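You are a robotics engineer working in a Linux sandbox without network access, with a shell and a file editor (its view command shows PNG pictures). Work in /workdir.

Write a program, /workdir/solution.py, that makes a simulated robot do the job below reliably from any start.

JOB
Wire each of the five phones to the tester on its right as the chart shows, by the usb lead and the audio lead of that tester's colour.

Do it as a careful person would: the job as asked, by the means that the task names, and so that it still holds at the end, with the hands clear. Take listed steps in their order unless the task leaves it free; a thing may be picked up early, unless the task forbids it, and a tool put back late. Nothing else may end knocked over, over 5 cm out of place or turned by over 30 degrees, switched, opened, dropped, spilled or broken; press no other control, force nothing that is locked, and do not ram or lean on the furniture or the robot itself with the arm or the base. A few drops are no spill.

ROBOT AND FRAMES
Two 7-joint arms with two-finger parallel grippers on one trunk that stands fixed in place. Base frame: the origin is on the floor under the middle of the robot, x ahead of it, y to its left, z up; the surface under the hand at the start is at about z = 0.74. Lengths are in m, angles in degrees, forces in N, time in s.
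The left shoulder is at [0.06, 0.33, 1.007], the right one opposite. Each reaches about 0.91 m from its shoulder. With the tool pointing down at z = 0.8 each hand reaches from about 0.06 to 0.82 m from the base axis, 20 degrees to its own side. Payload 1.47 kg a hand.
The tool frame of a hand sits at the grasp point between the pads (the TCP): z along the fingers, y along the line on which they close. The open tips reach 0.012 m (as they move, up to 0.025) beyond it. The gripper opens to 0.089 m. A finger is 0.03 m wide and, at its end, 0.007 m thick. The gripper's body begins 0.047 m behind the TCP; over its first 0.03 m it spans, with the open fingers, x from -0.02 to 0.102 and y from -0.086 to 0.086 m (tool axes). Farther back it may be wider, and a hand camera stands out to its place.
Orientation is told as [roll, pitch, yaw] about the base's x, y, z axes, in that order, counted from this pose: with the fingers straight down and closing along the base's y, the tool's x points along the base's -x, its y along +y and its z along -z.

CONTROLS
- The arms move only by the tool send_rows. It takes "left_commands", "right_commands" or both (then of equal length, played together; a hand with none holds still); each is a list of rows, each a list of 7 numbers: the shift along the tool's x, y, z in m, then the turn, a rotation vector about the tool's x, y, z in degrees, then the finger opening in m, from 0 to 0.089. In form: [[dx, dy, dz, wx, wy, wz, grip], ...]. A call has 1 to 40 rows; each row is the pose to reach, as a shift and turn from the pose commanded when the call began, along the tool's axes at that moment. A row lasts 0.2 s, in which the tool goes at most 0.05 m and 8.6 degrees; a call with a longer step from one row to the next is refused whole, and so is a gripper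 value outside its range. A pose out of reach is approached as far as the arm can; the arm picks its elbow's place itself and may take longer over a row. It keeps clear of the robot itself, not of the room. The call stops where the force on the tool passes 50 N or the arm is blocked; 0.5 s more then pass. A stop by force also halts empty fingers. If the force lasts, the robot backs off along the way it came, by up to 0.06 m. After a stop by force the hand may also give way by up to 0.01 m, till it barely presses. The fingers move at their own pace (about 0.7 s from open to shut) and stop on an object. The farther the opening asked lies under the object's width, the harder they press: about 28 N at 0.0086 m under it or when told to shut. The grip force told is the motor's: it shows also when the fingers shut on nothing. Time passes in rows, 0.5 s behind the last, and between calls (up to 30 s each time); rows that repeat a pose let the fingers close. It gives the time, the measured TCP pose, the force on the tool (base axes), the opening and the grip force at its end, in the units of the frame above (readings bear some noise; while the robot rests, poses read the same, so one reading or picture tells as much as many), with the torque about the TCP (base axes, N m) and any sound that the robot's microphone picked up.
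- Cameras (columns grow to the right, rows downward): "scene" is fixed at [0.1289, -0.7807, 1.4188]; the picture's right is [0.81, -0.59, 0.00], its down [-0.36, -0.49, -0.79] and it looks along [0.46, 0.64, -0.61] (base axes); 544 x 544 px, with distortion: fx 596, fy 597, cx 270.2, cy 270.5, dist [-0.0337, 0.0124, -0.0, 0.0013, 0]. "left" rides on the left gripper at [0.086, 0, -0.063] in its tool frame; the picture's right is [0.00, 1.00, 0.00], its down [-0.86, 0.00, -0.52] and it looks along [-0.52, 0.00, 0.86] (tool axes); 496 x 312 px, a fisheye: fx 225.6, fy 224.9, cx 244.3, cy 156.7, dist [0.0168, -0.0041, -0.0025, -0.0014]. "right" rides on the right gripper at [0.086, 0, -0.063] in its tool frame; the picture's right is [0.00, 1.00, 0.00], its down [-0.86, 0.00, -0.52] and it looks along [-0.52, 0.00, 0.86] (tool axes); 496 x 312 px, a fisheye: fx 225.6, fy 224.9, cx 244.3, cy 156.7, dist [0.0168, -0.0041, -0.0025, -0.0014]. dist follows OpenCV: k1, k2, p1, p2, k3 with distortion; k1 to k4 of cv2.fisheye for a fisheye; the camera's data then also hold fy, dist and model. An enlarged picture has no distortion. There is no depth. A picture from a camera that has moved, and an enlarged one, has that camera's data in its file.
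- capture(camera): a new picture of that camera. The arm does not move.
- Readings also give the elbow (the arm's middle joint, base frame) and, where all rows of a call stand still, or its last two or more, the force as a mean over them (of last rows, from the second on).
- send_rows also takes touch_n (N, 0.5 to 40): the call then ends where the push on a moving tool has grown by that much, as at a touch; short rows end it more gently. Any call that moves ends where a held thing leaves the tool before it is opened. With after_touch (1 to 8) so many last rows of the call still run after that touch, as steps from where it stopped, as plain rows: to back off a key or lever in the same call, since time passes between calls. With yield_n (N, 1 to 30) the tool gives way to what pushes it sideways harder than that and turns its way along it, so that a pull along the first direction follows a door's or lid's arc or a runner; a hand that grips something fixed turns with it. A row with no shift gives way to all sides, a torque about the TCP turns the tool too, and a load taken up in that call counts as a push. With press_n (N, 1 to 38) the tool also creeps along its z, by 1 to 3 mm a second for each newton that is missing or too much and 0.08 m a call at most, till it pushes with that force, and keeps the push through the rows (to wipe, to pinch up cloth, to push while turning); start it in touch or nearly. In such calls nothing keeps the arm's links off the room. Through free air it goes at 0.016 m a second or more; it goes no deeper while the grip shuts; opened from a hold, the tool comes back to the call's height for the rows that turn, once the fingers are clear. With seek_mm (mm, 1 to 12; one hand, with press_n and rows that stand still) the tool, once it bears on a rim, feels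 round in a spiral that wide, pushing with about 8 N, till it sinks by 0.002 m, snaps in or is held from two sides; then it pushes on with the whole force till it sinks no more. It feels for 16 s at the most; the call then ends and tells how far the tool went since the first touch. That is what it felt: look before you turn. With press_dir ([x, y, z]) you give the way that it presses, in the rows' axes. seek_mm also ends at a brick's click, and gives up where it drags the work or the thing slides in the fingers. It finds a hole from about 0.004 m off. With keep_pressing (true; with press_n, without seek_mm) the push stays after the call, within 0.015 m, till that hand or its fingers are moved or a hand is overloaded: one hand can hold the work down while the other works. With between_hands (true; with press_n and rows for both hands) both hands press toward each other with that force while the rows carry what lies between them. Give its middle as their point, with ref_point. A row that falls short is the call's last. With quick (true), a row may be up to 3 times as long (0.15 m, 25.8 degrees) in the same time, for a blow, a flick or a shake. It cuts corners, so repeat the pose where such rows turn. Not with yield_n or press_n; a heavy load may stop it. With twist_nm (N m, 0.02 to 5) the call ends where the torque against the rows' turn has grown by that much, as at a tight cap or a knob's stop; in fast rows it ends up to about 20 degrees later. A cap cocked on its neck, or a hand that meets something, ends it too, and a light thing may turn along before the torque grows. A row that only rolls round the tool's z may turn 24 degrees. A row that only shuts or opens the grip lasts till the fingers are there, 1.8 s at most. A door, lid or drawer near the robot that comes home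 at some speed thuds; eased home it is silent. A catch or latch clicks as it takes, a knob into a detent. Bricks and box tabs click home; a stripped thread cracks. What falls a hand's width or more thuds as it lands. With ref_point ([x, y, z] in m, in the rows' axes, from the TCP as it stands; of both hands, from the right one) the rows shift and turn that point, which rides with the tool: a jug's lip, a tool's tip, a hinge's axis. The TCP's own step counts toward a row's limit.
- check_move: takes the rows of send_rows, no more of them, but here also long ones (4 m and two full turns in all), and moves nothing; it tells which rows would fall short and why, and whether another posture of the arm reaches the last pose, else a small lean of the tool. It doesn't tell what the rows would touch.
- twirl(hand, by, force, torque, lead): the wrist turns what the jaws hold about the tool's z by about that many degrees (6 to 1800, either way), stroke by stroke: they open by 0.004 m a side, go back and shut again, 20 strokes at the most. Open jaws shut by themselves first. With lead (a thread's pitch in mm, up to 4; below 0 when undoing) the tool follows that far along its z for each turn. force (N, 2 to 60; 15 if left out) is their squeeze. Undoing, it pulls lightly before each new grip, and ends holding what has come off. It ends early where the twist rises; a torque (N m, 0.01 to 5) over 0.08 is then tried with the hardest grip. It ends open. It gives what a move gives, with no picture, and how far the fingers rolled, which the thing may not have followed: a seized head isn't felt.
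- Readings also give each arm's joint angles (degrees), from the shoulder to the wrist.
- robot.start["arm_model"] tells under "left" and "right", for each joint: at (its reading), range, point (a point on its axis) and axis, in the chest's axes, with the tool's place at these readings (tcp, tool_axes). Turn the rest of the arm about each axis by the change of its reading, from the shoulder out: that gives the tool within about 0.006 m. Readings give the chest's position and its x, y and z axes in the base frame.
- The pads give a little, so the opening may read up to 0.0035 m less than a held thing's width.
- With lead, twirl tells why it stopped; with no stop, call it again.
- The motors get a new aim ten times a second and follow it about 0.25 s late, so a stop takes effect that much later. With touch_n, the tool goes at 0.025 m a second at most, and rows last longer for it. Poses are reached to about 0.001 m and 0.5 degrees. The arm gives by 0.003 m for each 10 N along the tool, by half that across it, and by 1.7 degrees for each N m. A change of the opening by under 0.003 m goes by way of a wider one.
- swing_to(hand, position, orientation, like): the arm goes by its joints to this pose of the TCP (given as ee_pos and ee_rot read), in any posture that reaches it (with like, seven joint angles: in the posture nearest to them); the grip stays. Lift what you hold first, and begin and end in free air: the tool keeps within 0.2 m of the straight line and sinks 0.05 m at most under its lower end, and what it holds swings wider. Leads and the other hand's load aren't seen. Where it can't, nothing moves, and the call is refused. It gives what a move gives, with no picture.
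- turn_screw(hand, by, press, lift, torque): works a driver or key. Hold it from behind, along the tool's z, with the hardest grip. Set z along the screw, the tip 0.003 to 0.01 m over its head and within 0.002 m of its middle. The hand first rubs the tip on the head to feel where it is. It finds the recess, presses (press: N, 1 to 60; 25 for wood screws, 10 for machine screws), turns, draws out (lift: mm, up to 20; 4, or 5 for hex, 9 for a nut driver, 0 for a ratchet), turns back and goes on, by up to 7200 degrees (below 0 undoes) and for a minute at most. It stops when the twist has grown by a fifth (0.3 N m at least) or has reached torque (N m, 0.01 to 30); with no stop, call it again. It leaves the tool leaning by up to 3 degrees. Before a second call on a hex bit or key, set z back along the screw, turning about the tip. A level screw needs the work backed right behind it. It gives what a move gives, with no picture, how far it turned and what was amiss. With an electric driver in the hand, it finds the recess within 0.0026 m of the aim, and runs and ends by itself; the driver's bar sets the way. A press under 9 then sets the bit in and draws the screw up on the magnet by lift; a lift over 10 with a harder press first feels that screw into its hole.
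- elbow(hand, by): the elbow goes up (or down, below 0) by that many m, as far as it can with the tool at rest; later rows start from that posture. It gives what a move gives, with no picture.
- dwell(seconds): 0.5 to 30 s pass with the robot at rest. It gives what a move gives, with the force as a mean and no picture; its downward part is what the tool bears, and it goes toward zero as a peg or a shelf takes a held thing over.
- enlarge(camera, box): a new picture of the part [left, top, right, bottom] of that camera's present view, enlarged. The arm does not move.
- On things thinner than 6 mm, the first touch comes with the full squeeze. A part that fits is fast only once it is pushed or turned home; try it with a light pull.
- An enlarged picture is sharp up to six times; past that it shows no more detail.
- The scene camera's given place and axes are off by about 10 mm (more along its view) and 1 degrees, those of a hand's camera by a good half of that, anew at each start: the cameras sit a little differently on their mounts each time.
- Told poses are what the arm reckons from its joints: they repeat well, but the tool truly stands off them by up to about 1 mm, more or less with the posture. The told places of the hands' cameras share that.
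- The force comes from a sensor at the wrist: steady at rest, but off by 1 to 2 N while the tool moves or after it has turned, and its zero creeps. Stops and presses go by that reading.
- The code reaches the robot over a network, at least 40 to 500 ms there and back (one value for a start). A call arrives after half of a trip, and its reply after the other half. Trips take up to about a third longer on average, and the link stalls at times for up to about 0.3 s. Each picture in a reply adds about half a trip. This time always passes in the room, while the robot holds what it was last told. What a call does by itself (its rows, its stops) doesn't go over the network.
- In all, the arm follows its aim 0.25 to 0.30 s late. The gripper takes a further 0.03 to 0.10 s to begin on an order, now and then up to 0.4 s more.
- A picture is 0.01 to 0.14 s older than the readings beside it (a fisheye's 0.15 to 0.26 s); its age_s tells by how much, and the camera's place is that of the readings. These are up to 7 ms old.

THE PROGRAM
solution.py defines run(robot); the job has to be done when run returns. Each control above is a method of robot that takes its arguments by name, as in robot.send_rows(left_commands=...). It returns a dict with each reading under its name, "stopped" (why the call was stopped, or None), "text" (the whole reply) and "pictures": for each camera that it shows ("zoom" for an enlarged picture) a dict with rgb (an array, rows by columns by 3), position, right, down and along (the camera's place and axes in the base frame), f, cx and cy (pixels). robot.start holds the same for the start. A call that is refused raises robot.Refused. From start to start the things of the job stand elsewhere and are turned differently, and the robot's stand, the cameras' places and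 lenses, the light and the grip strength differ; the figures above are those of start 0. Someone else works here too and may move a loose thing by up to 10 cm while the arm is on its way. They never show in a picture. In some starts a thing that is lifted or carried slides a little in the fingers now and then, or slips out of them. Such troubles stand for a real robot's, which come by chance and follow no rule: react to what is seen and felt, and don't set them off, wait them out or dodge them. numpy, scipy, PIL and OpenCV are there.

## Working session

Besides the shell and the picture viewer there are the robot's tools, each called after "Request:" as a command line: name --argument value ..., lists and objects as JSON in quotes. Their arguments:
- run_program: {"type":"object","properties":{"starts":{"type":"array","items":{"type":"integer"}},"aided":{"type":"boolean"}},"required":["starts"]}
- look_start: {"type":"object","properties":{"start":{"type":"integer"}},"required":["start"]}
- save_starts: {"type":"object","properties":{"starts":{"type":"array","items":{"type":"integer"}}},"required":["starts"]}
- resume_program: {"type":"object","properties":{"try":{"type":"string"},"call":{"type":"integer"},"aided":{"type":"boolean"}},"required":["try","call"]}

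Start 0 reads:
time: 0.0
left_ee_pos: [0.448, 0.1157, 1.02]
left_ee_rot: [0.0, 0.0, 0.0]
left_contact_force: [0.0, 0.0, 0.0]
left_moment: [0.0, 0.0, 0.0]
left_grip_width: 0.0889
left_finger_force: 0.1
left_joint angles: [31.7, -6.7, -2.6, 115.5, -0.3, 71.2, -150.8]
left_elbow: [0.0768, 0.323, 1.3042]
right_ee_pos: [0.4265, -0.1817, 1.052]
right_ee_rot: [0.0, -0.1, 0.1]
right_contact_force: [0.0, 0.0, 0.0]
right_moment: [0.0, 0.0, 0.0]
right_grip_width: 0.0889
right_finger_force: 0.1
right_joint angles: [83.3, -27.9, -49.3, 118.9, -21.1, 80.7, -139.0]
right_elbow: [0.087, -0.4411, 1.282]
chest position: [0.0, 0.0, 1.0069]
chest axes: [[1.0, 0.0004, 0.0], [-0.0004, 1.0, 0.0], [0.0, 0.0, 1.0]]
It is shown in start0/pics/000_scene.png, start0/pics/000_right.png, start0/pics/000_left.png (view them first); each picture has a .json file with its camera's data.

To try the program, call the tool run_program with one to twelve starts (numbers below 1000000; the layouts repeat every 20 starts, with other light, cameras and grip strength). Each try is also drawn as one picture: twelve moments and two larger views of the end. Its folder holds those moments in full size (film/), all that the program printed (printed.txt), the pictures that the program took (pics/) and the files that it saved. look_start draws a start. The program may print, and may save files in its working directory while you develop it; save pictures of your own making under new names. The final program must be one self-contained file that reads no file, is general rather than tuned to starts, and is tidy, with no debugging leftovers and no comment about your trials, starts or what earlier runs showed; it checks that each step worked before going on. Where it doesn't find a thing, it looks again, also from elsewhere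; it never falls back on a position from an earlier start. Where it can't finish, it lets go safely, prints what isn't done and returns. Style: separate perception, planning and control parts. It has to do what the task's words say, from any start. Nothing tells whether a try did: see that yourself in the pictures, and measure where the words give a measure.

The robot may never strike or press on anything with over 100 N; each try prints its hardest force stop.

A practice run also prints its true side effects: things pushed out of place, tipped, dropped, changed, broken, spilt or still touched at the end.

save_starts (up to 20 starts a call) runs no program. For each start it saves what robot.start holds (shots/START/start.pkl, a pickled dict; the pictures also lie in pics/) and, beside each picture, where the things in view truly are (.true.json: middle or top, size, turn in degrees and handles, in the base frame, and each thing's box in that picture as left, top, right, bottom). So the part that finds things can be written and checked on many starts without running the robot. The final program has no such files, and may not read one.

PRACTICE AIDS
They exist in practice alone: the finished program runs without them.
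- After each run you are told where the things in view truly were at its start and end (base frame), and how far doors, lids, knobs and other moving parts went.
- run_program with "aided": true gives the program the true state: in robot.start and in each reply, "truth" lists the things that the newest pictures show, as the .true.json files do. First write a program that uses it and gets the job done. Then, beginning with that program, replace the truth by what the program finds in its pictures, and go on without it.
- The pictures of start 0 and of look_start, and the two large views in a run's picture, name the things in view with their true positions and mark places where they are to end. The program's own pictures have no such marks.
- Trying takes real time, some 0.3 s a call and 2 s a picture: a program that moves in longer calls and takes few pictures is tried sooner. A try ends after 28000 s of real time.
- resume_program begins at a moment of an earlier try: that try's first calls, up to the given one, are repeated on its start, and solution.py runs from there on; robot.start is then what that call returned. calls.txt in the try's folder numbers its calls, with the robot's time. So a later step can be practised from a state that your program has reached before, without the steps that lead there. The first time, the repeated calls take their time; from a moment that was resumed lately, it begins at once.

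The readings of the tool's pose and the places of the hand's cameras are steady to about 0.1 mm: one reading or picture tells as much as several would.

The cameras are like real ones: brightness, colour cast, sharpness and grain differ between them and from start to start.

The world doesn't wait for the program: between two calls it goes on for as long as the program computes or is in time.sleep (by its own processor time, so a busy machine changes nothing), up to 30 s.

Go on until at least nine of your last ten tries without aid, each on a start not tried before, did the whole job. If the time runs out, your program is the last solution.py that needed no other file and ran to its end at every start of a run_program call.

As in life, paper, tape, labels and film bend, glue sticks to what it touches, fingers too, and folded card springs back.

```bash
cd /workdir && ls -laR . | head -50 && cat start0/pics/*.json && nproc && free -g && python3 -c "import cv2, scipy, numpy; print(cv2.__version__, scipy.__version__, numpy.__version__)"; pip list 2>/dev/null
```

```text
.:
total 16
drwxr-xr-x  4 agent agent 4096 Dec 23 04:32 .
drwxr-xr-x 22 root  root  4096 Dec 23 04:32 ..
drwxr-xr-x  2 agent agent 4096 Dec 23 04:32 pics
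drwxr-xr-x  3 agent agent 4096 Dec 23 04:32 start0

./pics:
total 8
drwxr-xr-x 2 agent agent 4096 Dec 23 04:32 .
drwxr-xr-x 4 agent agent 4096 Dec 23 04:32 ..

./start0:
total 12
drwxr-xr-x 3 agent agent 4096 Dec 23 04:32 .
drwxr-xr-x 4 agent agent 4096 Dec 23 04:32 ..
drwxr-xr-x 2 agent agent 4096 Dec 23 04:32 pics

./start0/pics:
total 952
drwxr-xr-x 2 agent agent   4096 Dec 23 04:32 .
drwxr-xr-x 3 agent agent   4096 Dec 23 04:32 ..
-rw-r--r-- 1 agent agent    275 Jan  1  1970 000_left.json
-rw-r--r-- 1 agent agent 252789 Jan  1  1970 000_left.png
-rw-r--r-- 1 agent agent    273 Jan  1  1970 000_right.json
-rw-r--r-- 1 agent agent 277136 Jan  1  1970 000_right.png
-rw-r--r-- 1 agent agent    274 Jan  1  1970 000_scene.json
-rw-r--r-- 1 agent agent 419605 Jan  1  1970 000_scene.png
{"position": [0.3618, 0.1161, 1.0835], "right": [0.0009, 1.0, -0.0008], "down": [0.8559, -0.0004, 0.5171], "along": [0.5171, -0.0011, -0.8559], "f": 225.6, "cx": 244.3, "cy": 156.7, "fy": 224.9, "dist": [0.0168, -0.0041, -0.0025, -0.0014], "model": "fisheye", "age_s": 0.239}{"position": [0.3405, -0.1813, 1.1146], "right": [-0.0009, 1.0, 0.0004], "down": [0.8547, 0.0006, 0.519], "along": [0.5191, 0.0008, -0.8548], "f": 225.6, "cx": 244.3, "cy": 156.7, "fy": 224.9, "dist": [0.0168, -0.0041, -0.0025, -0.0014], "model": "fisheye", "age_s": 0.231}{"position": [0.1289, -0.7807, 1.4188], "right": [0.8101, -0.5863, 0.0], "down": [-0.3575, -0.494, -0.7926], "along": [0.4647, 0.6421, -0.6098], "f": 596.0, "cx": 270.2, "cy": 270.5, "fy": 597.0, "dist": [-0.0337, 0.0124, -0.0, 0.0013, 0], "model": "radial", "age_s": 0.055}2
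               total        used        free      shared  buff/cache   available
Mem:               3           0           3           0           0           3
Swap:              0           0           0
4.12.0 1.16.1 2.3.5
```

View /workdir/start0/pics/000_scene.png

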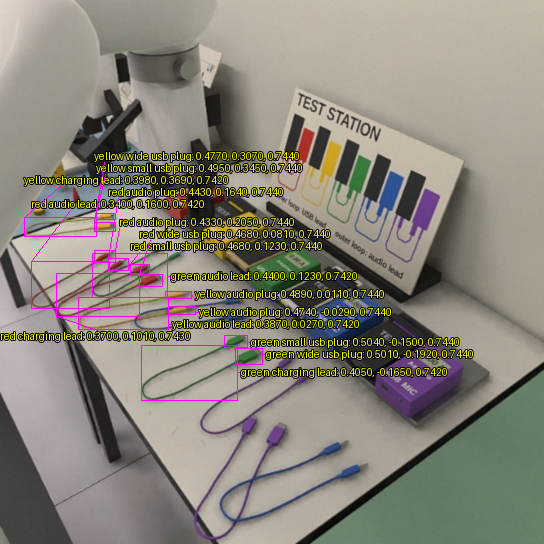

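View /workdir/start0/pics/000_right.png

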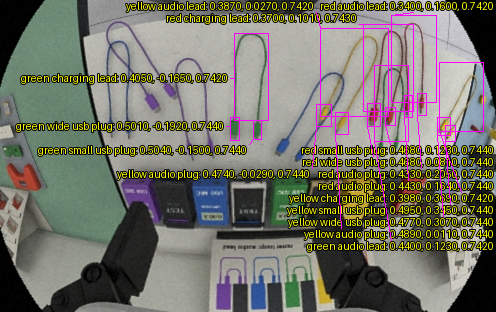

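View /workdir/start0/pics/000_left.png

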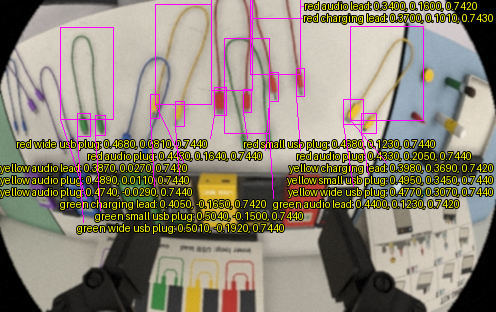

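Request:
save_starts --starts '[0,1,2,3,4,5,6,7,8,9,10,11,12,13,14,15,16,17,18,19]'

```text
shots/0: start.pkl, pics/000_scene.true.json, pics/000_right.true.json, pics/000_left.true.json
shots/1: start.pkl, pics/000_scene.true.json, pics/000_right.true.json, pics/000_left.true.json
shots/2: start.pkl, pics/000_scene.true.json, pics/000_right.true.json, pics/000_left.true.json
shots/3: start.pkl, pics/000_scene.true.json, pics/000_right.true.json, pics/000_left.true.json
shots/4: start.pkl, pics/000_scene.true.json, pics/000_right.true.json, pics/000_left.true.json
shots/5: start.pkl, pics/000_scene.true.json, pics/000_right.true.json, pics/000_left.true.json
shots/6: start.pkl, pics/000_scene.true.json, pics/000_right.true.json, pics/000_left.true.json
shots/7: start.pkl, pics/000_scene.true.json, pics/000_right.true.json, pics/000_left.true.json
shots/8: start.pkl, pics/000_scene.true.json, pics/000_right.true.json, pics/000_left.true.json
shots/9: start.pkl, pics/000_scene.true.json, pics/000_right.true.json, pics/000_left.true.json
shots/10: start.pkl, pics/000_scene.true.json, pics/000_right.true.json, pics/000_left.true.json
shots/11: start.pkl, pics/000_scene.true.json, pics/000_right.true.json, pics/000_left.true.json
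shots/12: start.pkl, pics/000_scene.true.json, pics/000_right.true.json, pics/000_left.true.json
shots/13: start.pkl, pics/000_scene.true.json, pics/000_right.true.json, pics/000_left.true.json
shots/14: start.pkl, pics/000_scene.true.json, pics/000_right.true.json, pics/000_left.true.json
shots/15: start.pkl, pics/000_scene.true.json, pics/000_right.true.json, pics/000_left.true.json
shots/16: start.pkl, pics/000_scene.true.json, pics/000_right.true.json, pics/000_left.true.json
shots/17: start.pkl, pics/000_scene.true.json, pics/000_right.true.json, pics/000_left.true.json
shots/18: start.pkl, pics/000_scene.true.json, pics/000_right.true.json, pics/000_left.true.json
shots/19: start.pkl, pics/000_scene.true.json, pics/000_right.true.json, pics/000_left.true.json
```

```bash
cd /workdir && ls -R shots/0 && cat shots/0/pics/000_scene.true.json && python3 -c "
import pickle
s=pickle.load(open('shots/0/start.pkl','rb'))
for k,v in s.items():
    if k=='pictures':
        for c,p in v.items(): print(c,{a:(b if a!='rgb' else b.shape) for a,b in p.items()})
    else: print(k,repr(v))
"
```

```text
shots/0:
pics
start.pkl

shots/0/pics:
000_left.json
000_left.png
000_left.true.json
000_right.json
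000_right.png
000_right.true.json
000_scene.json
000_scene.png
000_scene.true.json
{"time_s": 0.0, "things": [{"name": "red charging lead", "centre": [0.37, 0.101, 0.743], "corners": [[0.307, 0.113, 0.742], [0.305, 0.083, 0.742], [0.447, 0.081, 0.744], [0.45, 0.123, 0.744]], "top_z": 0.745, "box": [56, 273, 139, 316]}, {"name": "red small usb plug", "centre": [0.468, 0.123, 0.744], "size": [0.012, 0.008, 0.038], "yaw": -90.0, "tilt": 90, "foot_top_z": [0.74, 0.748], "box": [130, 264, 149, 275]}, {"name": "red wide usb plug", "centre": [0.468, 0.081, 0.744], "size": [0.016, 0.008, 0.044], "yaw": -90.0, "tilt": 90, "foot_top_z": [0.74, 0.748], "box": [139, 274, 162, 286]}, {"name": "red audio lead", "centre": [0.34, 0.16, 0.742], "corners": [[0.273, 0.16, 0.741], [0.28, 0.131, 0.741], [0.422, 0.159, 0.744], [0.412, 0.2, 0.744]], "top_z": 0.744, "box": [31, 261, 109, 308]}, {"name": "red audio plug", "centre": [0.433, 0.205, 0.744], "size": [0.01, 0.008, 0.046], "yaw": -76.0, "tilt": 90, "foot_top_z": [0.74, 0.748], "box": [94, 250, 115, 262]}, {"name": "red audio plug", "centre": [0.443, 0.164, 0.744], "size": [0.01, 0.008, 0.046], "yaw": -76.0, "tilt": 90, "foot_top_z": [0.74, 0.748], "box": [108, 258, 128, 270]}, {"name": "yellow charging lead", "centre": [0.398, 0.369, 0.742], "corners": [[0.337, 0.38, 0.742], [0.458, 0.316, 0.744], [0.479, 0.353, 0.744], [0.353, 0.41, 0.742]], "top_z": 0.744, "box": [24, 217, 96, 236]}, {"name": "yellow small usb plug", "centre": [0.495, 0.345, 0.744], "size": [0.012, 0.008, 0.038], "yaw": -116.0, "tilt": 90, "foot_top_z": [0.74, 0.747], "box": [96, 213, 115, 219]}, {"name": "yellow wide usb plug", "centre": [0.477, 0.307, 0.744], "size": [0.016, 0.008, 0.044], "yaw": -116.0, "tilt": 90, "foot_top_z": [0.74, 0.748], "box": [94, 222, 115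, 231]}, {"name": "yellow audio lead", "centre": [0.387, 0.027, 0.742], "corners": [[0.321, 0.037, 0.742], [0.453, -0.022, 0.744], [0.469, 0.019, 0.744], [0.329, 0.063, 0.742]], "top_z": 0.744, "box": [78, 297, 168, 329]}, {"name": "yellow audio plug", "centre": [0.489, 0.011, 0.744], "size": [0.01, 0.008, 0.046], "yaw": -110.0, "tilt": 90, "foot_top_z": [0.74, 0.748], "box": [165, 291, 191, 298]}, {"name": "yellow audio plug", "centre": [0.474, -0.029, 0.744], "size": [0.01, 0.008, 0.046], "yaw": -109.0, "tilt": 90, "foot_top_z": [0.74, 0.748], "box": [168, 306, 195, 314]}, {"name": "green charging lead", "centre": [0.405, -0.165, 0.742], "corners": [[0.338, -0.174, 0.742], [0.48, -0.191, 0.744], [0.486, -0.149, 0.744], [0.344, -0.145, 0.742]], "top_z": 0.744, "box": [141, 345, 237, 400]}, {"name": "green small usb plug", "centre": [0.504, -0.15, 0.744], "size": [0.012, 0.008, 0.038], "yaw": -93.0, "tilt": 90, "foot_top_z": [0.74, 0.747], "box": [224, 335, 247, 347]}, {"name": "green wide usb plug", "centre": [0.501, -0.192, 0.744], "size": [0.016, 0.008, 0.044], "yaw": -93.0, "tilt": 90, "foot_top_z": [0.74, 0.748], "box": [235, 348, 262, 364]}, {"name": "green audio lead", "centre": [0.44, 0.123, 0.742], "corners": [[0.374, 0.124, 0.742], [0.379, 0.094, 0.742], [0.523, 0.117, 0.744], [0.512, 0.158, 0.744]], "top_z": 0.744, "box": [92, 253, 167, 297]}]}stopped None
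text 'time: 0.0\nleft_ee_pos: [0.448, 0.1157, 1.02]\nleft_ee_rot: [0.0, 0.0, 0.0]\nleft_contact_force: [0.0, 0.0, 0.0]\nleft_moment: [0.0, 0.0, 0.0]\nleft_grip_width: 0.0889\nleft_finger_force: 0.1\nleft_joint angles: [31.7, -6.7, -2.6, 115.5, -0.3, 71.2, -150.8]\nleft_elbow: [0.0768, 0.323, 1.3042]\nright_ee_pos: [0.4265, -0.1817, 1.052]\nright_ee_rot: [0.0, -0.1, 0.1]\nright_contact_force: [0.0, 0.0, 0.0]\nright_moment: [0.0, 0.0, 0.0]\nright_grip_width: 0.0889\nright_finger_force: 0.1\nright_joint angles: [83.3, -27.9, -49.3, 118.9, -21.1, 80.7, -139.0]\nright_elbow: [0.087, -0.4411, 1.282]\nchest position: [0.0, 0.0, 1.0069]\nchest axes: [[1.0, 0.0004, 0.0], [-0.0004, 1.0, 0.0], [0.0, 0.0, 1.0]]'
time 0.0
left_ee_pos [0.448, 0.1157, 1.02]
left_ee_rot [0.0, 0.0, 0.0]
left_contact_force [0.0, 0.0, 0.0]
left_moment [0.0, 0.0, 0.0]
left_grip_width 0.0889
left_finger_force 0.1
left_joint angles [31.7, -6.7, -2.6, 115.5, -0.3, 71.2, -150.8]
left_elbow [0.0768, 0.323, 1.3042]
right_ee_pos [0.4265, -0.1817, 1.052]
right_ee_rot [0.0, -0.1, 0.1]
right_contact_force [0.0, 0.0, 0.0]
right_moment [0.0, 0.0, 0.0]
right_grip_width 0.0889
right_finger_force 0.1
right_joint angles [83.3, -27.9, -49.3, 118.9, -21.1, 80.7, -139.0]
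right_elbow [0.087, -0.4411, 1.282]
chest position [0.0, 0.0, 1.0069]
chest axes [[1.0, 0.0004, 0.0], [-0.0004, 1.0, 0.0], [0.0, 0.0, 1.0]]
scene {'position': array([ 0.1289, -0.7807,  1.4188]), 'right': array([ 0.8101, -0.5863,  0.    ]), 'down': array([-0.3575, -0.494 , -0.7926]), 'along': array([ 0.4647,  0.6421, -0.6098]), 'f': 596.0, 'cx': 270.2, 'cy': 270.5, 'fy': 597.0, 'dist': array([-0.0337,  0.0124, -0.    ,  0.0013,  0.    ]), 'model': 'radial', 'age_s': 0.055, 'rgb': (544, 544, 3)}
right {'position': array([ 0.3405, -0.1813,  1.1146]), 'right': array([-9.e-04,  1.e+00,  4.e-04]), 'down': array([8.547e-01, 6.000e-04, 5.190e-01]), 'along': array([ 5.191e-01,  8.000e-04, -8.548e-01]), 'f': 225.6, 'cx': 244.3, 'cy': 156.7, 'fy': 224.9, 'dist': array([ 0.0168, -0.0041, -0.0025, -0.0014]), 'model': 'fisheye', 'age_s': 0.231, 'rgb': (312, 496, 3)}
left {'position': array([0.3618, 0.1161, 1.0835]), 'right': array([ 9.e-04,  1.e+00, -8.e-04]), 'down': array([ 8.559e-01, -4.000e-04,  5.171e-01]), 'along': array([ 0.5171, -0.0011, -0.8559]), 'f': 225.6, 'cx': 244.3, 'cy': 156.7, 'fy': 224.9, 'dist': array([ 0.0168, -0.0041, -0.0025, -0.0014]), 'model': 'fisheye', 'age_s': 0.239, 'rgb': (312, 496, 3)}
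arm_model {'left': {'at': [31.7, -6.66, -2.64, 115.5, -0.3, 71.15, -150.81], 'range': [[-175.0, 175.0], [-116.0, 118.0], [-175.0, 175.0], [-3.0, 181.0], [-175.0, 175.0], [-95.0, 178.0], [-175.0, 175.0]], 'point': [[0.06, 0.33, 0.0], [0.06, 0.33, 0.0], [0.0311, 0.3479, 0.291], [0.0767, 0.3225, 0.2971], [0.3817, 0.1527, 0.2598], [0.3817, 0.1527, 0.2598], [0.4481, 0.1156, 0.1628]], 'axis': [[0.0, 0.0, -1.0], [0.5254, 0.8508, 0.0], [0.0987, -0.061, -0.9932], [0.486, 0.8739, -0.0053], [-0.8262, 0.4615, 0.3231], [0.4875, 0.8731, -0.0004], [0.0002, 0.0004, 1.0]], 'slides': [False, False, False, False, False, False, False], 'tcp': [0.448, 0.1155, 0.013], 'tool_axes': [[-1.0, -0.0002, 0.0002], [-0.0002, 1.0, -0.0004], [-0.0002, -0.0004, -1.0]]}, 'right': {'at': [83.32, -27.93, -49.26, 118.91, -21.12, 80.7, -139.01], 'range': [[-175.0, 175.0], [-116.0, 118.0], [-175.0, 175.0], [-3.0, 181.0], [-175.0, 175.0], [-95.0, 178.0], [-175.0, 175.0]], 'point': [[0.06, -0.33, 0.0], [0.06, -0.33, 0.0], [0.044, -0.4663, 0.2589], [0.0871, -0.4409, 0.2749], [0.3688, -0.232, 0.2917], [0.3688, -0.232, 0.2917], [0.4263, -0.1819, 0.1948]], 'axis': [[0.0, 0.0, 1.0], [-0.9932, 0.1164, 0.0], [-0.0545, -0.4651, 0.8836], [-0.5703, 0.7409, 0.3548], [0.7438, 0.649, -0.1596], [-0.6576, 0.7534, -0.0009], [0.0021, 0.0006, -1.0]], 'slides': [False, False, False, False, False, False, False], 'tcp': [0.4266, -0.1818, 0.045], 'tool_axes': [[-1.0, -0.0022, -0.0021], [-0.0022, 1.0, 0.0006], [0.0021, 0.0006, -1.0]]}}
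```

View /workdir/shots/0/pics/000_scene.png

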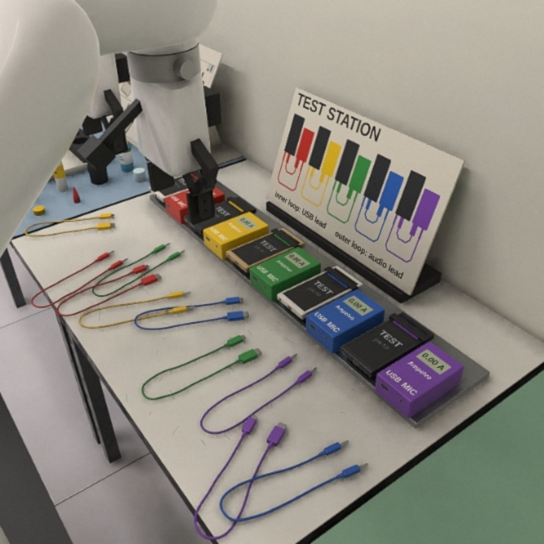

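```bash
cd /workdir && mkdir -p tmp && python3 -c "
import cv2,numpy as np
for g in range(0,20,6):
    ims=[cv2.imread(f'shots/{i}/pics/000_scene.png') for i in range(g,min(g+6,20))]
    while len(ims)<6: ims.append(ims[0]*0)
    cv2.imwrite(f'tmp/scenes{g}.png',np.vstack([np.hstack(ims[:3]),np.hstack(ims[3:])]))
"
python3 -c "
import json
for i in range(20):
    names={}
    for c in ['scene','left','right']:
        for t in json.load(open(f'shots/{i}/pics/000_{c}.true.json'))['things']:
            names[(t['name'],tuple(t['centre']))]=t
    print(i,len(names),sorted(set(n[0] for n in names)))
"
```

```text
0 16 ['green audio lead', 'green charging lead', 'green small usb plug', 'green wide usb plug', 'red audio lead', 'red audio plug', 'red charging lead', 'red small usb plug', 'red wide usb plug', 'yellow audio lead', 'yellow audio plug', 'yellow charging lead', 'yellow small usb plug', 'yellow wide usb plug']
1 16 ['green audio lead', 'green charging lead', 'green small usb plug', 'green wide usb plug', 'red audio lead', 'red audio plug', 'red charging lead', 'red small usb plug', 'red wide usb plug', 'yellow audio lead', 'yellow audio plug', 'yellow charging lead', 'yellow small usb plug', 'yellow wide usb plug']
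2 16 ['green audio lead', 'green charging lead', 'green small usb plug', 'green wide usb plug', 'red audio lead', 'red audio plug', 'red charging lead', 'red small usb plug', 'red wide usb plug', 'yellow audio lead', 'yellow audio plug', 'yellow charging lead', 'yellow small usb plug', 'yellow wide usb plug']
3 16 ['green audio lead', 'green charging lead', 'green small usb plug', 'green wide usb plug', 'red audio lead', 'red audio plug', 'red charging lead', 'red small usb plug', 'red wide usb plug', 'yellow audio lead', 'yellow audio plug', 'yellow charging lead', 'yellow small usb plug', 'yellow wide usb plug']
4 16 ['green audio lead', 'green charging lead', 'green small usb plug', 'green wide usb plug', 'red audio lead', 'red audio plug', 'red charging lead', 'red small usb plug', 'red wide usb plug', 'yellow audio lead', 'yellow audio plug', 'yellow charging lead', 'yellow small usb plug', 'yellow wide usb plug']
5 16 ['green audio lead', 'green charging lead', 'green small usb plug', 'green wide usb plug', 'red audio lead', 'red audio plug', 'red charging lead', 'red small usb plug', 'red wide usb plug', 'yellow audio lead', 'yellow audio plug', 'yellow charging lead', 'yellow small usb plug', 'yellow wide usb plug']
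6 16 ['green audio lead', 'green charging lead', 'green small usb plug', 'green wide usb plug', 'red audio lead', 'red audio plug', 'red charging lead', 'red small usb plug', 'red wide usb plug', 'yellow audio lead', 'yellow audio plug', 'yellow charging lead', 'yellow small usb plug', 'yellow wide usb plug']
7 16 ['green audio lead', 'green charging lead', 'green small usb plug', 'green wide usb plug', 'red audio lead', 'red audio plug', 'red charging lead', 'red small usb plug', 'red wide usb plug', 'yellow audio lead', 'yellow audio plug', 'yellow charging lead', 'yellow small usb plug', 'yellow wide usb plug']
8 16 ['green audio lead', 'green charging lead', 'green small usb plug', 'green wide usb plug', 'red audio lead', 'red audio plug', 'red charging lead', 'red small usb plug', 'red wide usb plug', 'yellow audio lead', 'yellow audio plug', 'yellow charging lead', 'yellow small usb plug', 'yellow wide usb plug']
9 16 ['green audio lead', 'green charging lead', 'green small usb plug', 'green wide usb plug', 'red audio lead', 'red audio plug', 'red charging lead', 'red small usb plug', 'red wide usb plug', 'yellow audio lead', 'yellow audio plug', 'yellow charging lead', 'yellow small usb plug', 'yellow wide usb plug']
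10 16 ['green audio lead', 'green charging lead', 'green small usb plug', 'green wide usb plug', 'red audio lead', 'red audio plug', 'red charging lead', 'red small usb plug', 'red wide usb plug', 'yellow audio lead', 'yellow audio plug', 'yellow charging lead', 'yellow small usb plug', 'yellow wide usb plug']
11 16 ['green audio lead', 'green charging lead', 'green small usb plug', 'green wide usb plug', 'red audio lead', 'red audio plug', 'red charging lead', 'red small usb plug', 'red wide usb plug', 'yellow audio lead', 'yellow audio plug', 'yellow charging lead', 'yellow small usb plug', 'yellow wide usb plug']
12 16 ['green audio lead', 'green charging lead', 'green small usb plug', 'green wide usb plug', 'red audio lead', 'red audio plug', 'red charging lead', 'red small usb plug', 'red wide usb plug', 'yellow audio lead', 'yellow audio plug', 'yellow charging lead', 'yellow small usb plug', 'yellow wide usb plug']
13 16 ['green audio lead', 'green charging lead', 'green small usb plug', 'green wide usb plug', 'red audio lead', 'red audio plug', 'red charging lead', 'red small usb plug', 'red wide usb plug', 'yellow audio lead', 'yellow audio plug', 'yellow charging lead', 'yellow small usb plug', 'yellow wide usb plug']
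14 16 ['green audio lead', 'green charging lead', 'green small usb plug', 'green wide usb plug', 'red audio lead', 'red audio plug', 'red charging lead', 'red small usb plug', 'red wide usb plug', 'yellow audio lead', 'yellow audio plug', 'yellow charging lead', 'yellow small usb plug', 'yellow wide usb plug']
15 16 ['green audio lead', 'green charging lead', 'green small usb plug', 'green wide usb plug', 'red audio lead', 'red audio plug', 'red charging lead', 'red small usb plug', 'red wide usb plug', 'yellow audio lead', 'yellow audio plug', 'yellow charging lead', 'yellow small usb plug', 'yellow wide usb plug']
16 16 ['green audio lead', 'green charging lead', 'green small usb plug', 'green wide usb plug', 'red audio lead', 'red audio plug', 'red charging lead', 'red small usb plug', 'red wide usb plug', 'yellow audio lead', 'yellow audio plug', 'yellow charging lead', 'yellow small usb plug', 'yellow wide usb plug']
17 16 ['green audio lead', 'green charging lead', 'green small usb plug', 'green wide usb plug', 'red audio lead', 'red audio plug', 'red charging lead', 'red small usb plug', 'red wide usb plug', 'yellow audio lead', 'yellow audio plug', 'yellow charging lead', 'yellow small usb plug', 'yellow wide usb plug']
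18 16 ['green audio lead', 'green charging lead', 'green small usb plug', 'green wide usb plug', 'red audio lead', 'red audio plug', 'red charging lead', 'red small usb plug', 'red wide usb plug', 'yellow audio lead', 'yellow audio plug', 'yellow charging lead', 'yellow small usb plug', 'yellow wide usb plug']
19 16 ['green audio lead', 'green charging lead', 'green small usb plug', 'green wide usb plug', 'red audio lead', 'red audio plug', 'red charging lead', 'red small usb plug', 'red wide usb plug', 'yellow audio lead', 'yellow audio plug', 'yellow charging lead', 'yellow small usb plug', 'yellow wide usb plug']
```

View /workdir/tmp/scenes0.png

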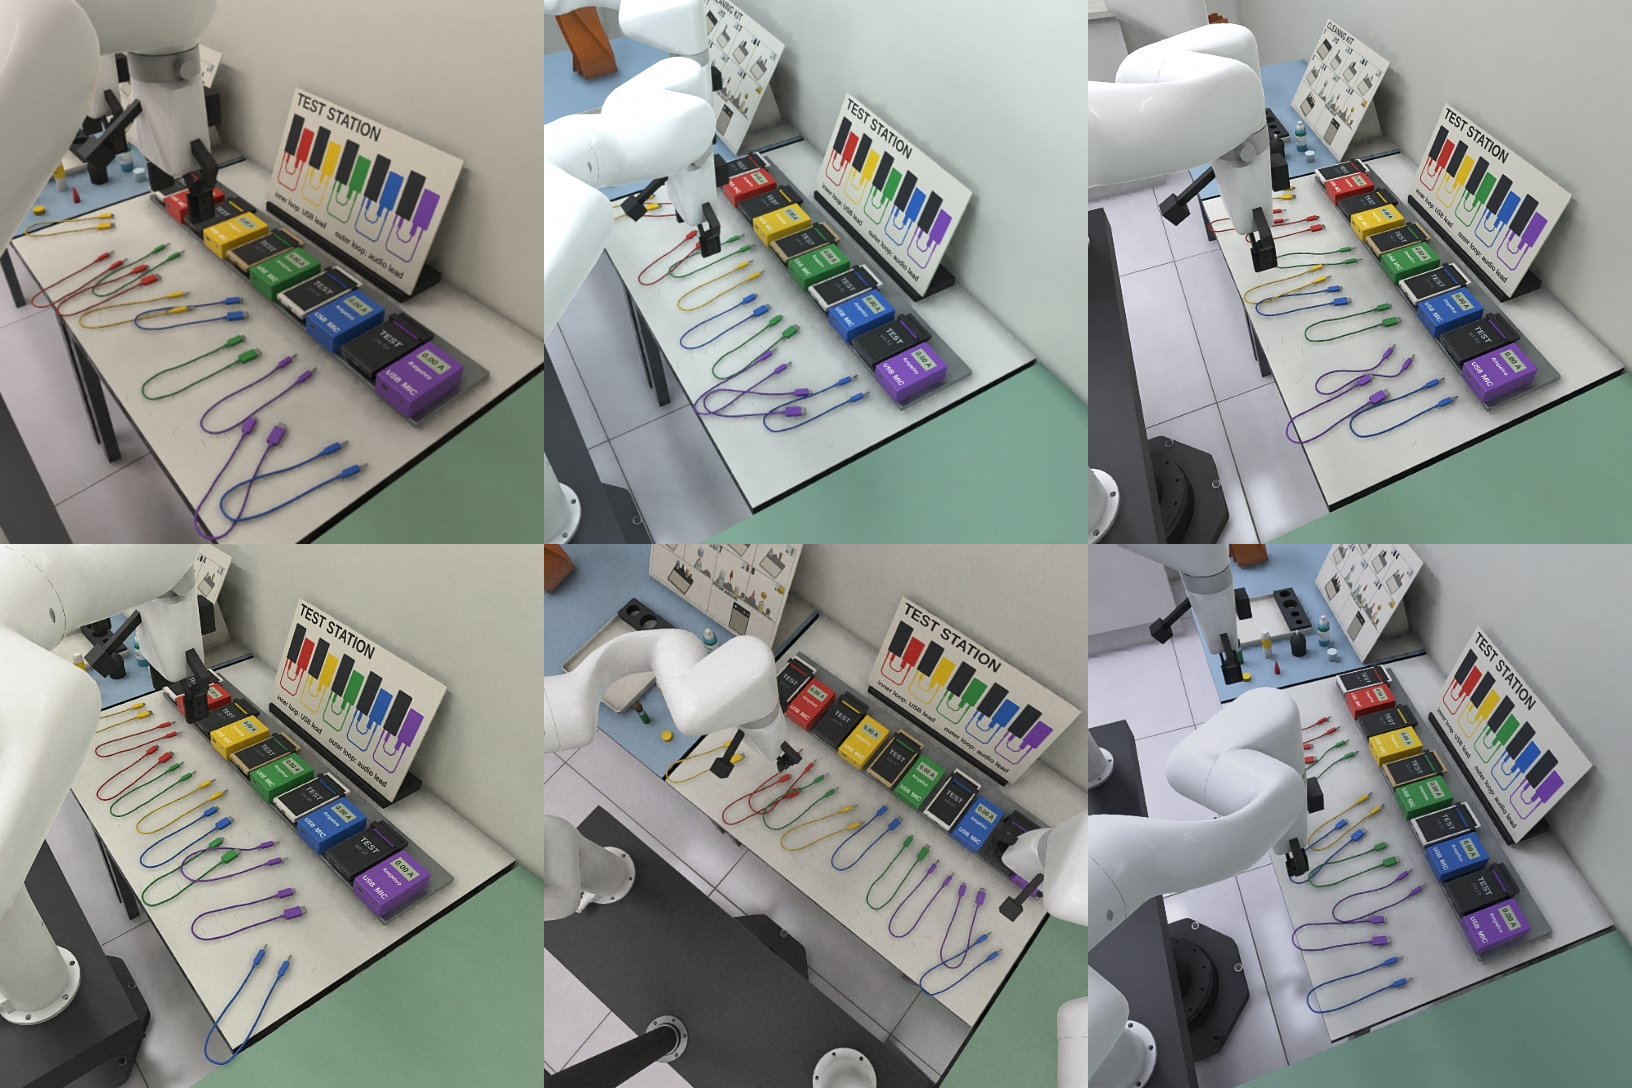

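View /workdir/tmp/scenes6.png

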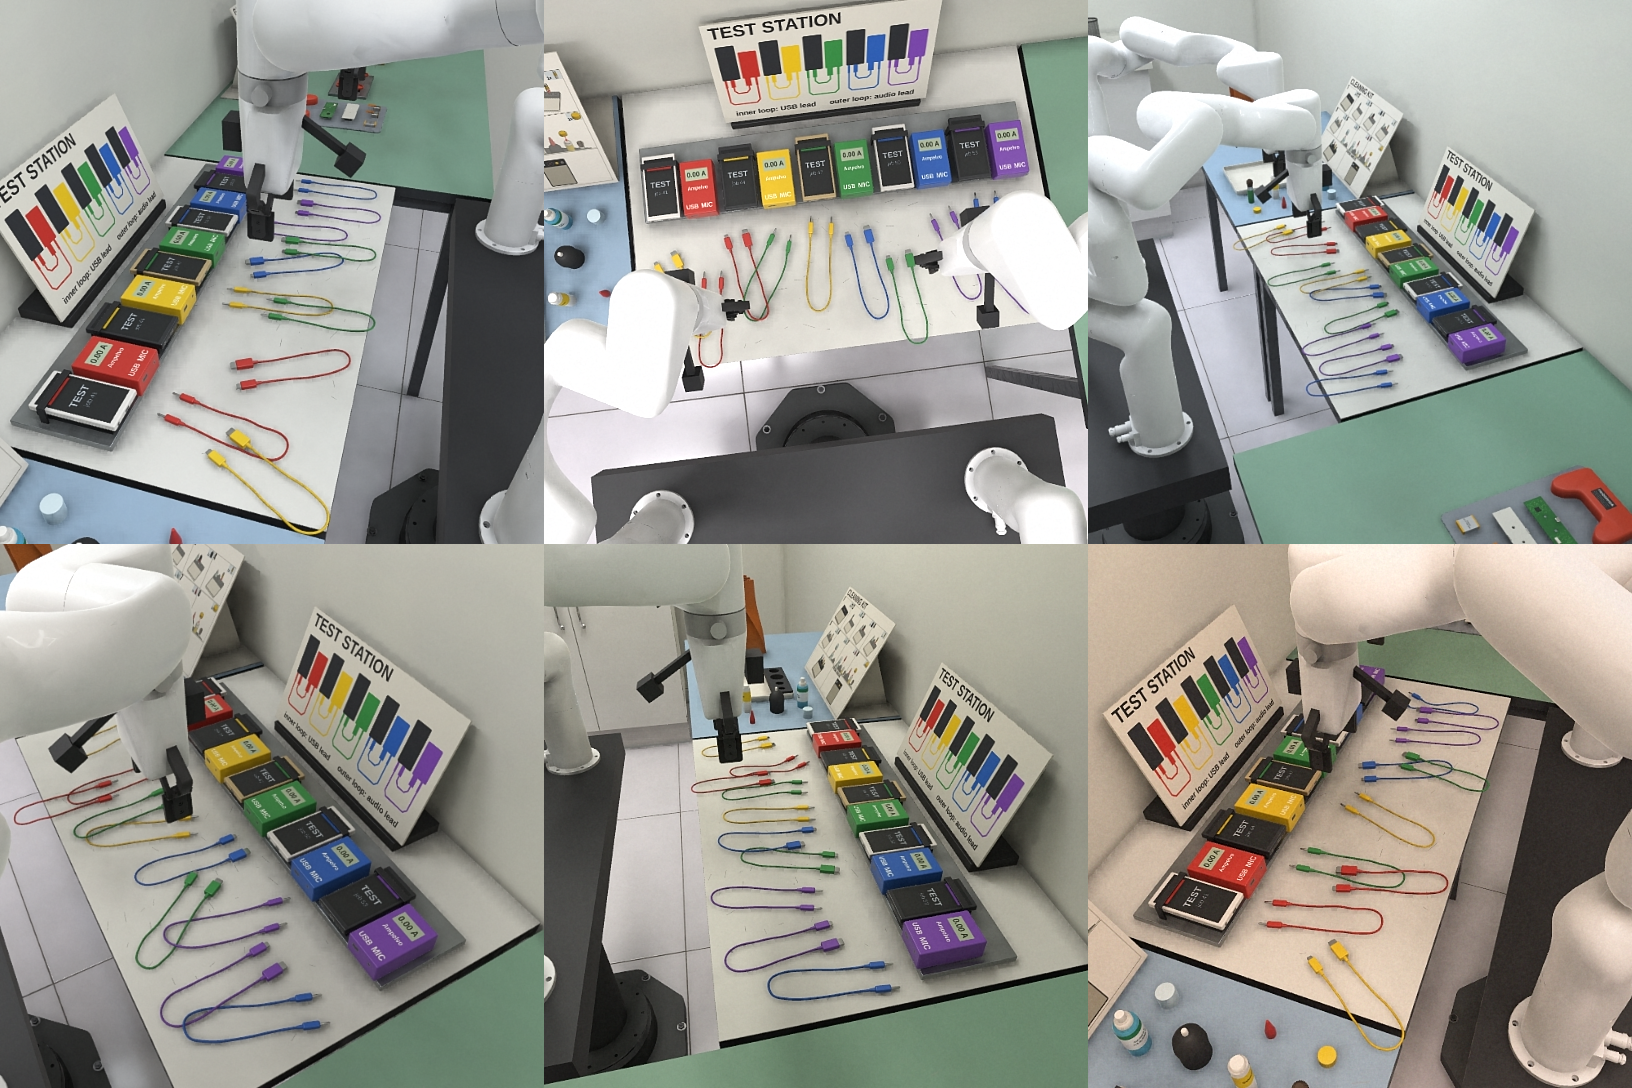

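```bash
cd /workdir && cat > solution.py <<'EOF'
import numpy as np, pickle, time
from scipy.spatial.transform import Rotation as Rot
R0=np.diag([-1.,1,-1])
def rot(e): return Rot.from_euler('xyz',e,degrees=True).as_matrix()@R0
def run(robot):
    st=[robot.start]
    def move(h,p,e,g=0.089):
        s=st[0]; p0=np.array(s[h+'_ee_pos']); Rr=rot(s[h+'_ee_rot'])
        d=Rr.T@(np.array(p)-p0); w=Rot.from_matrix(Rr.T@rot(e)).as_rotvec(degrees=True)
        n=int(max(np.linalg.norm(d)/0.04,np.linalg.norm(w)/7,1))+1
        rows=[[*map(float,d*k/n),*map(float,w*k/n),g] for k in range(1,n+1)]
        rows+=[rows[-1]]*2
        t=time.time()
        st[0]=robot.send_rows(**{h+'_commands':rows})
        print('move',time.time()-t,list(st[0].keys()),list(st[0]['pictures'].keys()));print(st[0]['text'])
    def cap(h,box=None):
        t=time.time()
        r=robot.capture(camera=h) if box is None else robot.enlarge(camera=h,box=box)
        print('cap',time.time()-t,list(r.keys()),{k:{a:(b if a!='rgb' else b.shape) for a,b in v.items()} for k,v in r['pictures'].items()}); print(r['text'])
    cap('scene',[260,80,470,300])
    move('left',[0.45,0.3,1.0],[0,0,0])
    move('right',[0.50,-0.12,0.80],[0,0,0])
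    cap('right')
    cap('right',[164,150,324,312])
    cap('right',[200,200,290,270])
    cap('right',[164,60,324,220])
    move('right',[0.53,-0.2,0.78],[0,0,0])
    cap('right')
    cap('right',[164,150,324,312])
    move('right',[0.56,-0.2,0.84],[0,-20,0])
    cap('right')
    cap('right',[124,60,364,260])
EOF
```

```text
(no output)
```

Request:
run_program --starts '[0]' --aided true

```text
start 0: the program ran to its end; ended at 12 s after 13 calls; force stops 0; side effects: none; picture: runs/002_start0/film.png
truly, at the start (base frame, m): red charging lead middle [0.37, 0.101, 0.743]; red small usb plug middle [0.468, 0.123, 0.744], turned -90.0 degrees; red wide usb plug middle [0.468, 0.081, 0.744], turned -90.0 degrees; red audio lead middle [0.34, 0.16, 0.742]; red audio plug middle [0.433, 0.205, 0.744], turned -76.0 degrees; red audio plug middle [0.443, 0.164, 0.744], turned -76.0 degrees; yellow charging lead middle [0.398, 0.369, 0.742]; yellow small usb plug middle [0.495, 0.345, 0.744], turned -116.0 degrees; yellow wide usb plug middle [0.477, 0.307, 0.744], turned -116.0 degrees; yellow audio lead middle [0.387, 0.027, 0.742]; yellow audio plug middle [0.489, 0.011, 0.744], turned -110.0 degrees; yellow audio plug middle [0.474, -0.029, 0.744], turned -109.0 degrees; green charging lead middle [0.405, -0.165, 0.742]; green small usb plug middle [0.504, -0.15, 0.744], turned -93.0 degrees; green wide usb plug middle [0.501, -0.192, 0.744], turned -93.0 degrees; green audio lead middle [0.44, 0.123, 0.742]
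truly, at the end (base frame, m): red charging lead middle [0.37, 0.101, 0.743]; red small usb plug middle [0.468, 0.123, 0.744], turned -90.0 degrees; red wide usb plug middle [0.468, 0.081, 0.744], turned -90.0 degrees; red audio lead middle [0.34, 0.16, 0.742]; red audio plug middle [0.433, 0.205, 0.744], turned -76.0 degrees; red audio plug middle [0.443, 0.164, 0.744], turned -76.0 degrees; yellow charging lead middle [0.398, 0.369, 0.742]; yellow small usb plug middle [0.495, 0.345, 0.744], turned -116.0 degrees; yellow wide usb plug middle [0.477, 0.307, 0.744], turned -116.0 degrees; yellow audio lead middle [0.387, 0.027, 0.742]; yellow audio plug middle [0.489, 0.011, 0.744], turned -110.0 degrees; yellow audio plug middle [0.474, -0.029, 0.744], turned -109.0 degrees; green charging lead middle [0.405, -0.165, 0.742]; green small usb plug middle [0.504, -0.15, 0.744], turned -93.0 degrees; green wide usb plug middle [0.501, -0.192, 0.744], turned -93.0 degrees; green audio lead middle [0.44, 0.123, 0.742]
zoom': {'position': array([ 0.4442, -0.1987,  0.8433]), 'right': array([ 3.6e-03,  1.0e+00, -2.0e-04]), 'down': array([ 0.8554, -0.003 ,  0.518 ]), 'along': array([ 0.518 , -0.002 , -0.8554]), 'f': 555.0, 'cx': 248.8, 'cy': 16.9, 'age_s': 0.231, 'rgb': (496, 496, 3)}}
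2.46 times; it has an f, cx and cy of its own
move 0.93052077293396 ['stopped', 'text', 'time', 'left_ee_pos', 'left_ee_rot', 'left_contact_force', 'left_mean force', 'left_moment', 'left_grip_width', 'left_finger_force', 'left_joint angles', 'left_elbow', 'right_ee_pos', 'right_ee_rot', 'right_contact_force', 'right_mean force', 'right_moment', 'right_grip_width', 'right_finger_force', 'right_joint angles', 'right_elbow', "right joints allow a turn about the tool's z of", 'chest position', 'chest axes', 'truth', 'pictures'] []
time: 10.9
left_ee_pos: [0.4497, 0.2997, 0.9999]
left_ee_rot: [0.0, 0.0, 0.0]
left_contact_force: [0.1, -0.2, -0.3]
left_mean force: [0.01, -0.04, -0.05]
left_moment: [0.03, 0.02, 0.01]
left_grip_width: 0.0889
left_finger_force: 0.1
left_joint angles: [21.9, -16.9, -15.7, 128.2, -4.9, 68.2, -171.3]
left_elbow: [0.0309, 0.357, 1.302]
right_ee_pos: [0.5601, -0.2003, 0.84]
right_ee_rot: [0.1, -20.0, -0.3]
right_contact_force: [0.0, 0.4, -1.1]
right_mean force: [0.19, 0.34, -0.56]
right_moment: [-0.05, -0.05, -0.03]
right_grip_width: 0.0889
right_finger_force: 0.1
right_joint angles: [44.7, 12.0, -28.8, 134.9, -0.5, 15.4, -161.9]
right_elbow: [0.1531, -0.273, 1.284]
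right joints allow a turn about the tool's z of: [360.0, -20.0]
chest position: [0.0, 0.0, 1.0069]
chest axes: [[1.0, 0.0, 0.0], [0.0, 1.0, 0.0], [0.0, 0.0, 1.0]]
cap 1.2100913524627686 ['stopped', 'text', 'taken', 'truth', 'pictures'] {'right': {'position': array([ 0.4576, -0.1992,  0.8693]), 'right': array([6.4e-03, 1.0e+00, 6.0e-04]), 'down': array([ 0.6269, -0.0044,  0.7791]), 'along': array([ 0.7791, -0.0046, -0.6269]), 'f': 225.6, 'cx': 244.3, 'cy': 156.7, 'fy': 224.9, 'dist': array([ 0.0168, -0.0041, -0.0025, -0.0014]), 'model': 'fisheye', 'age_s': 0.227, 'rgb': (312, 496, 3)}}
taken
cap 0.8035438060760498 ['stopped', 'text', '1.73 times; it has an f, cx and cy of its own', 'truth', 'pictures'] {'zoom': {'position': array([ 0.4576, -0.1992,  0.8692]), 'right': array([6.4e-03, 1.0e+00, 5.0e-04]), 'down': array([ 0.627 , -0.0043,  0.779 ]), 'along': array([ 0.779 , -0.0047, -0.627 ]), 'f': 390.7, 'cx': 248.5, 'cy': 239.9, 'age_s': 0.248, 'rgb': (496, 496, 3)}}
1.73 times; it has an f, cx and cy of its own
```

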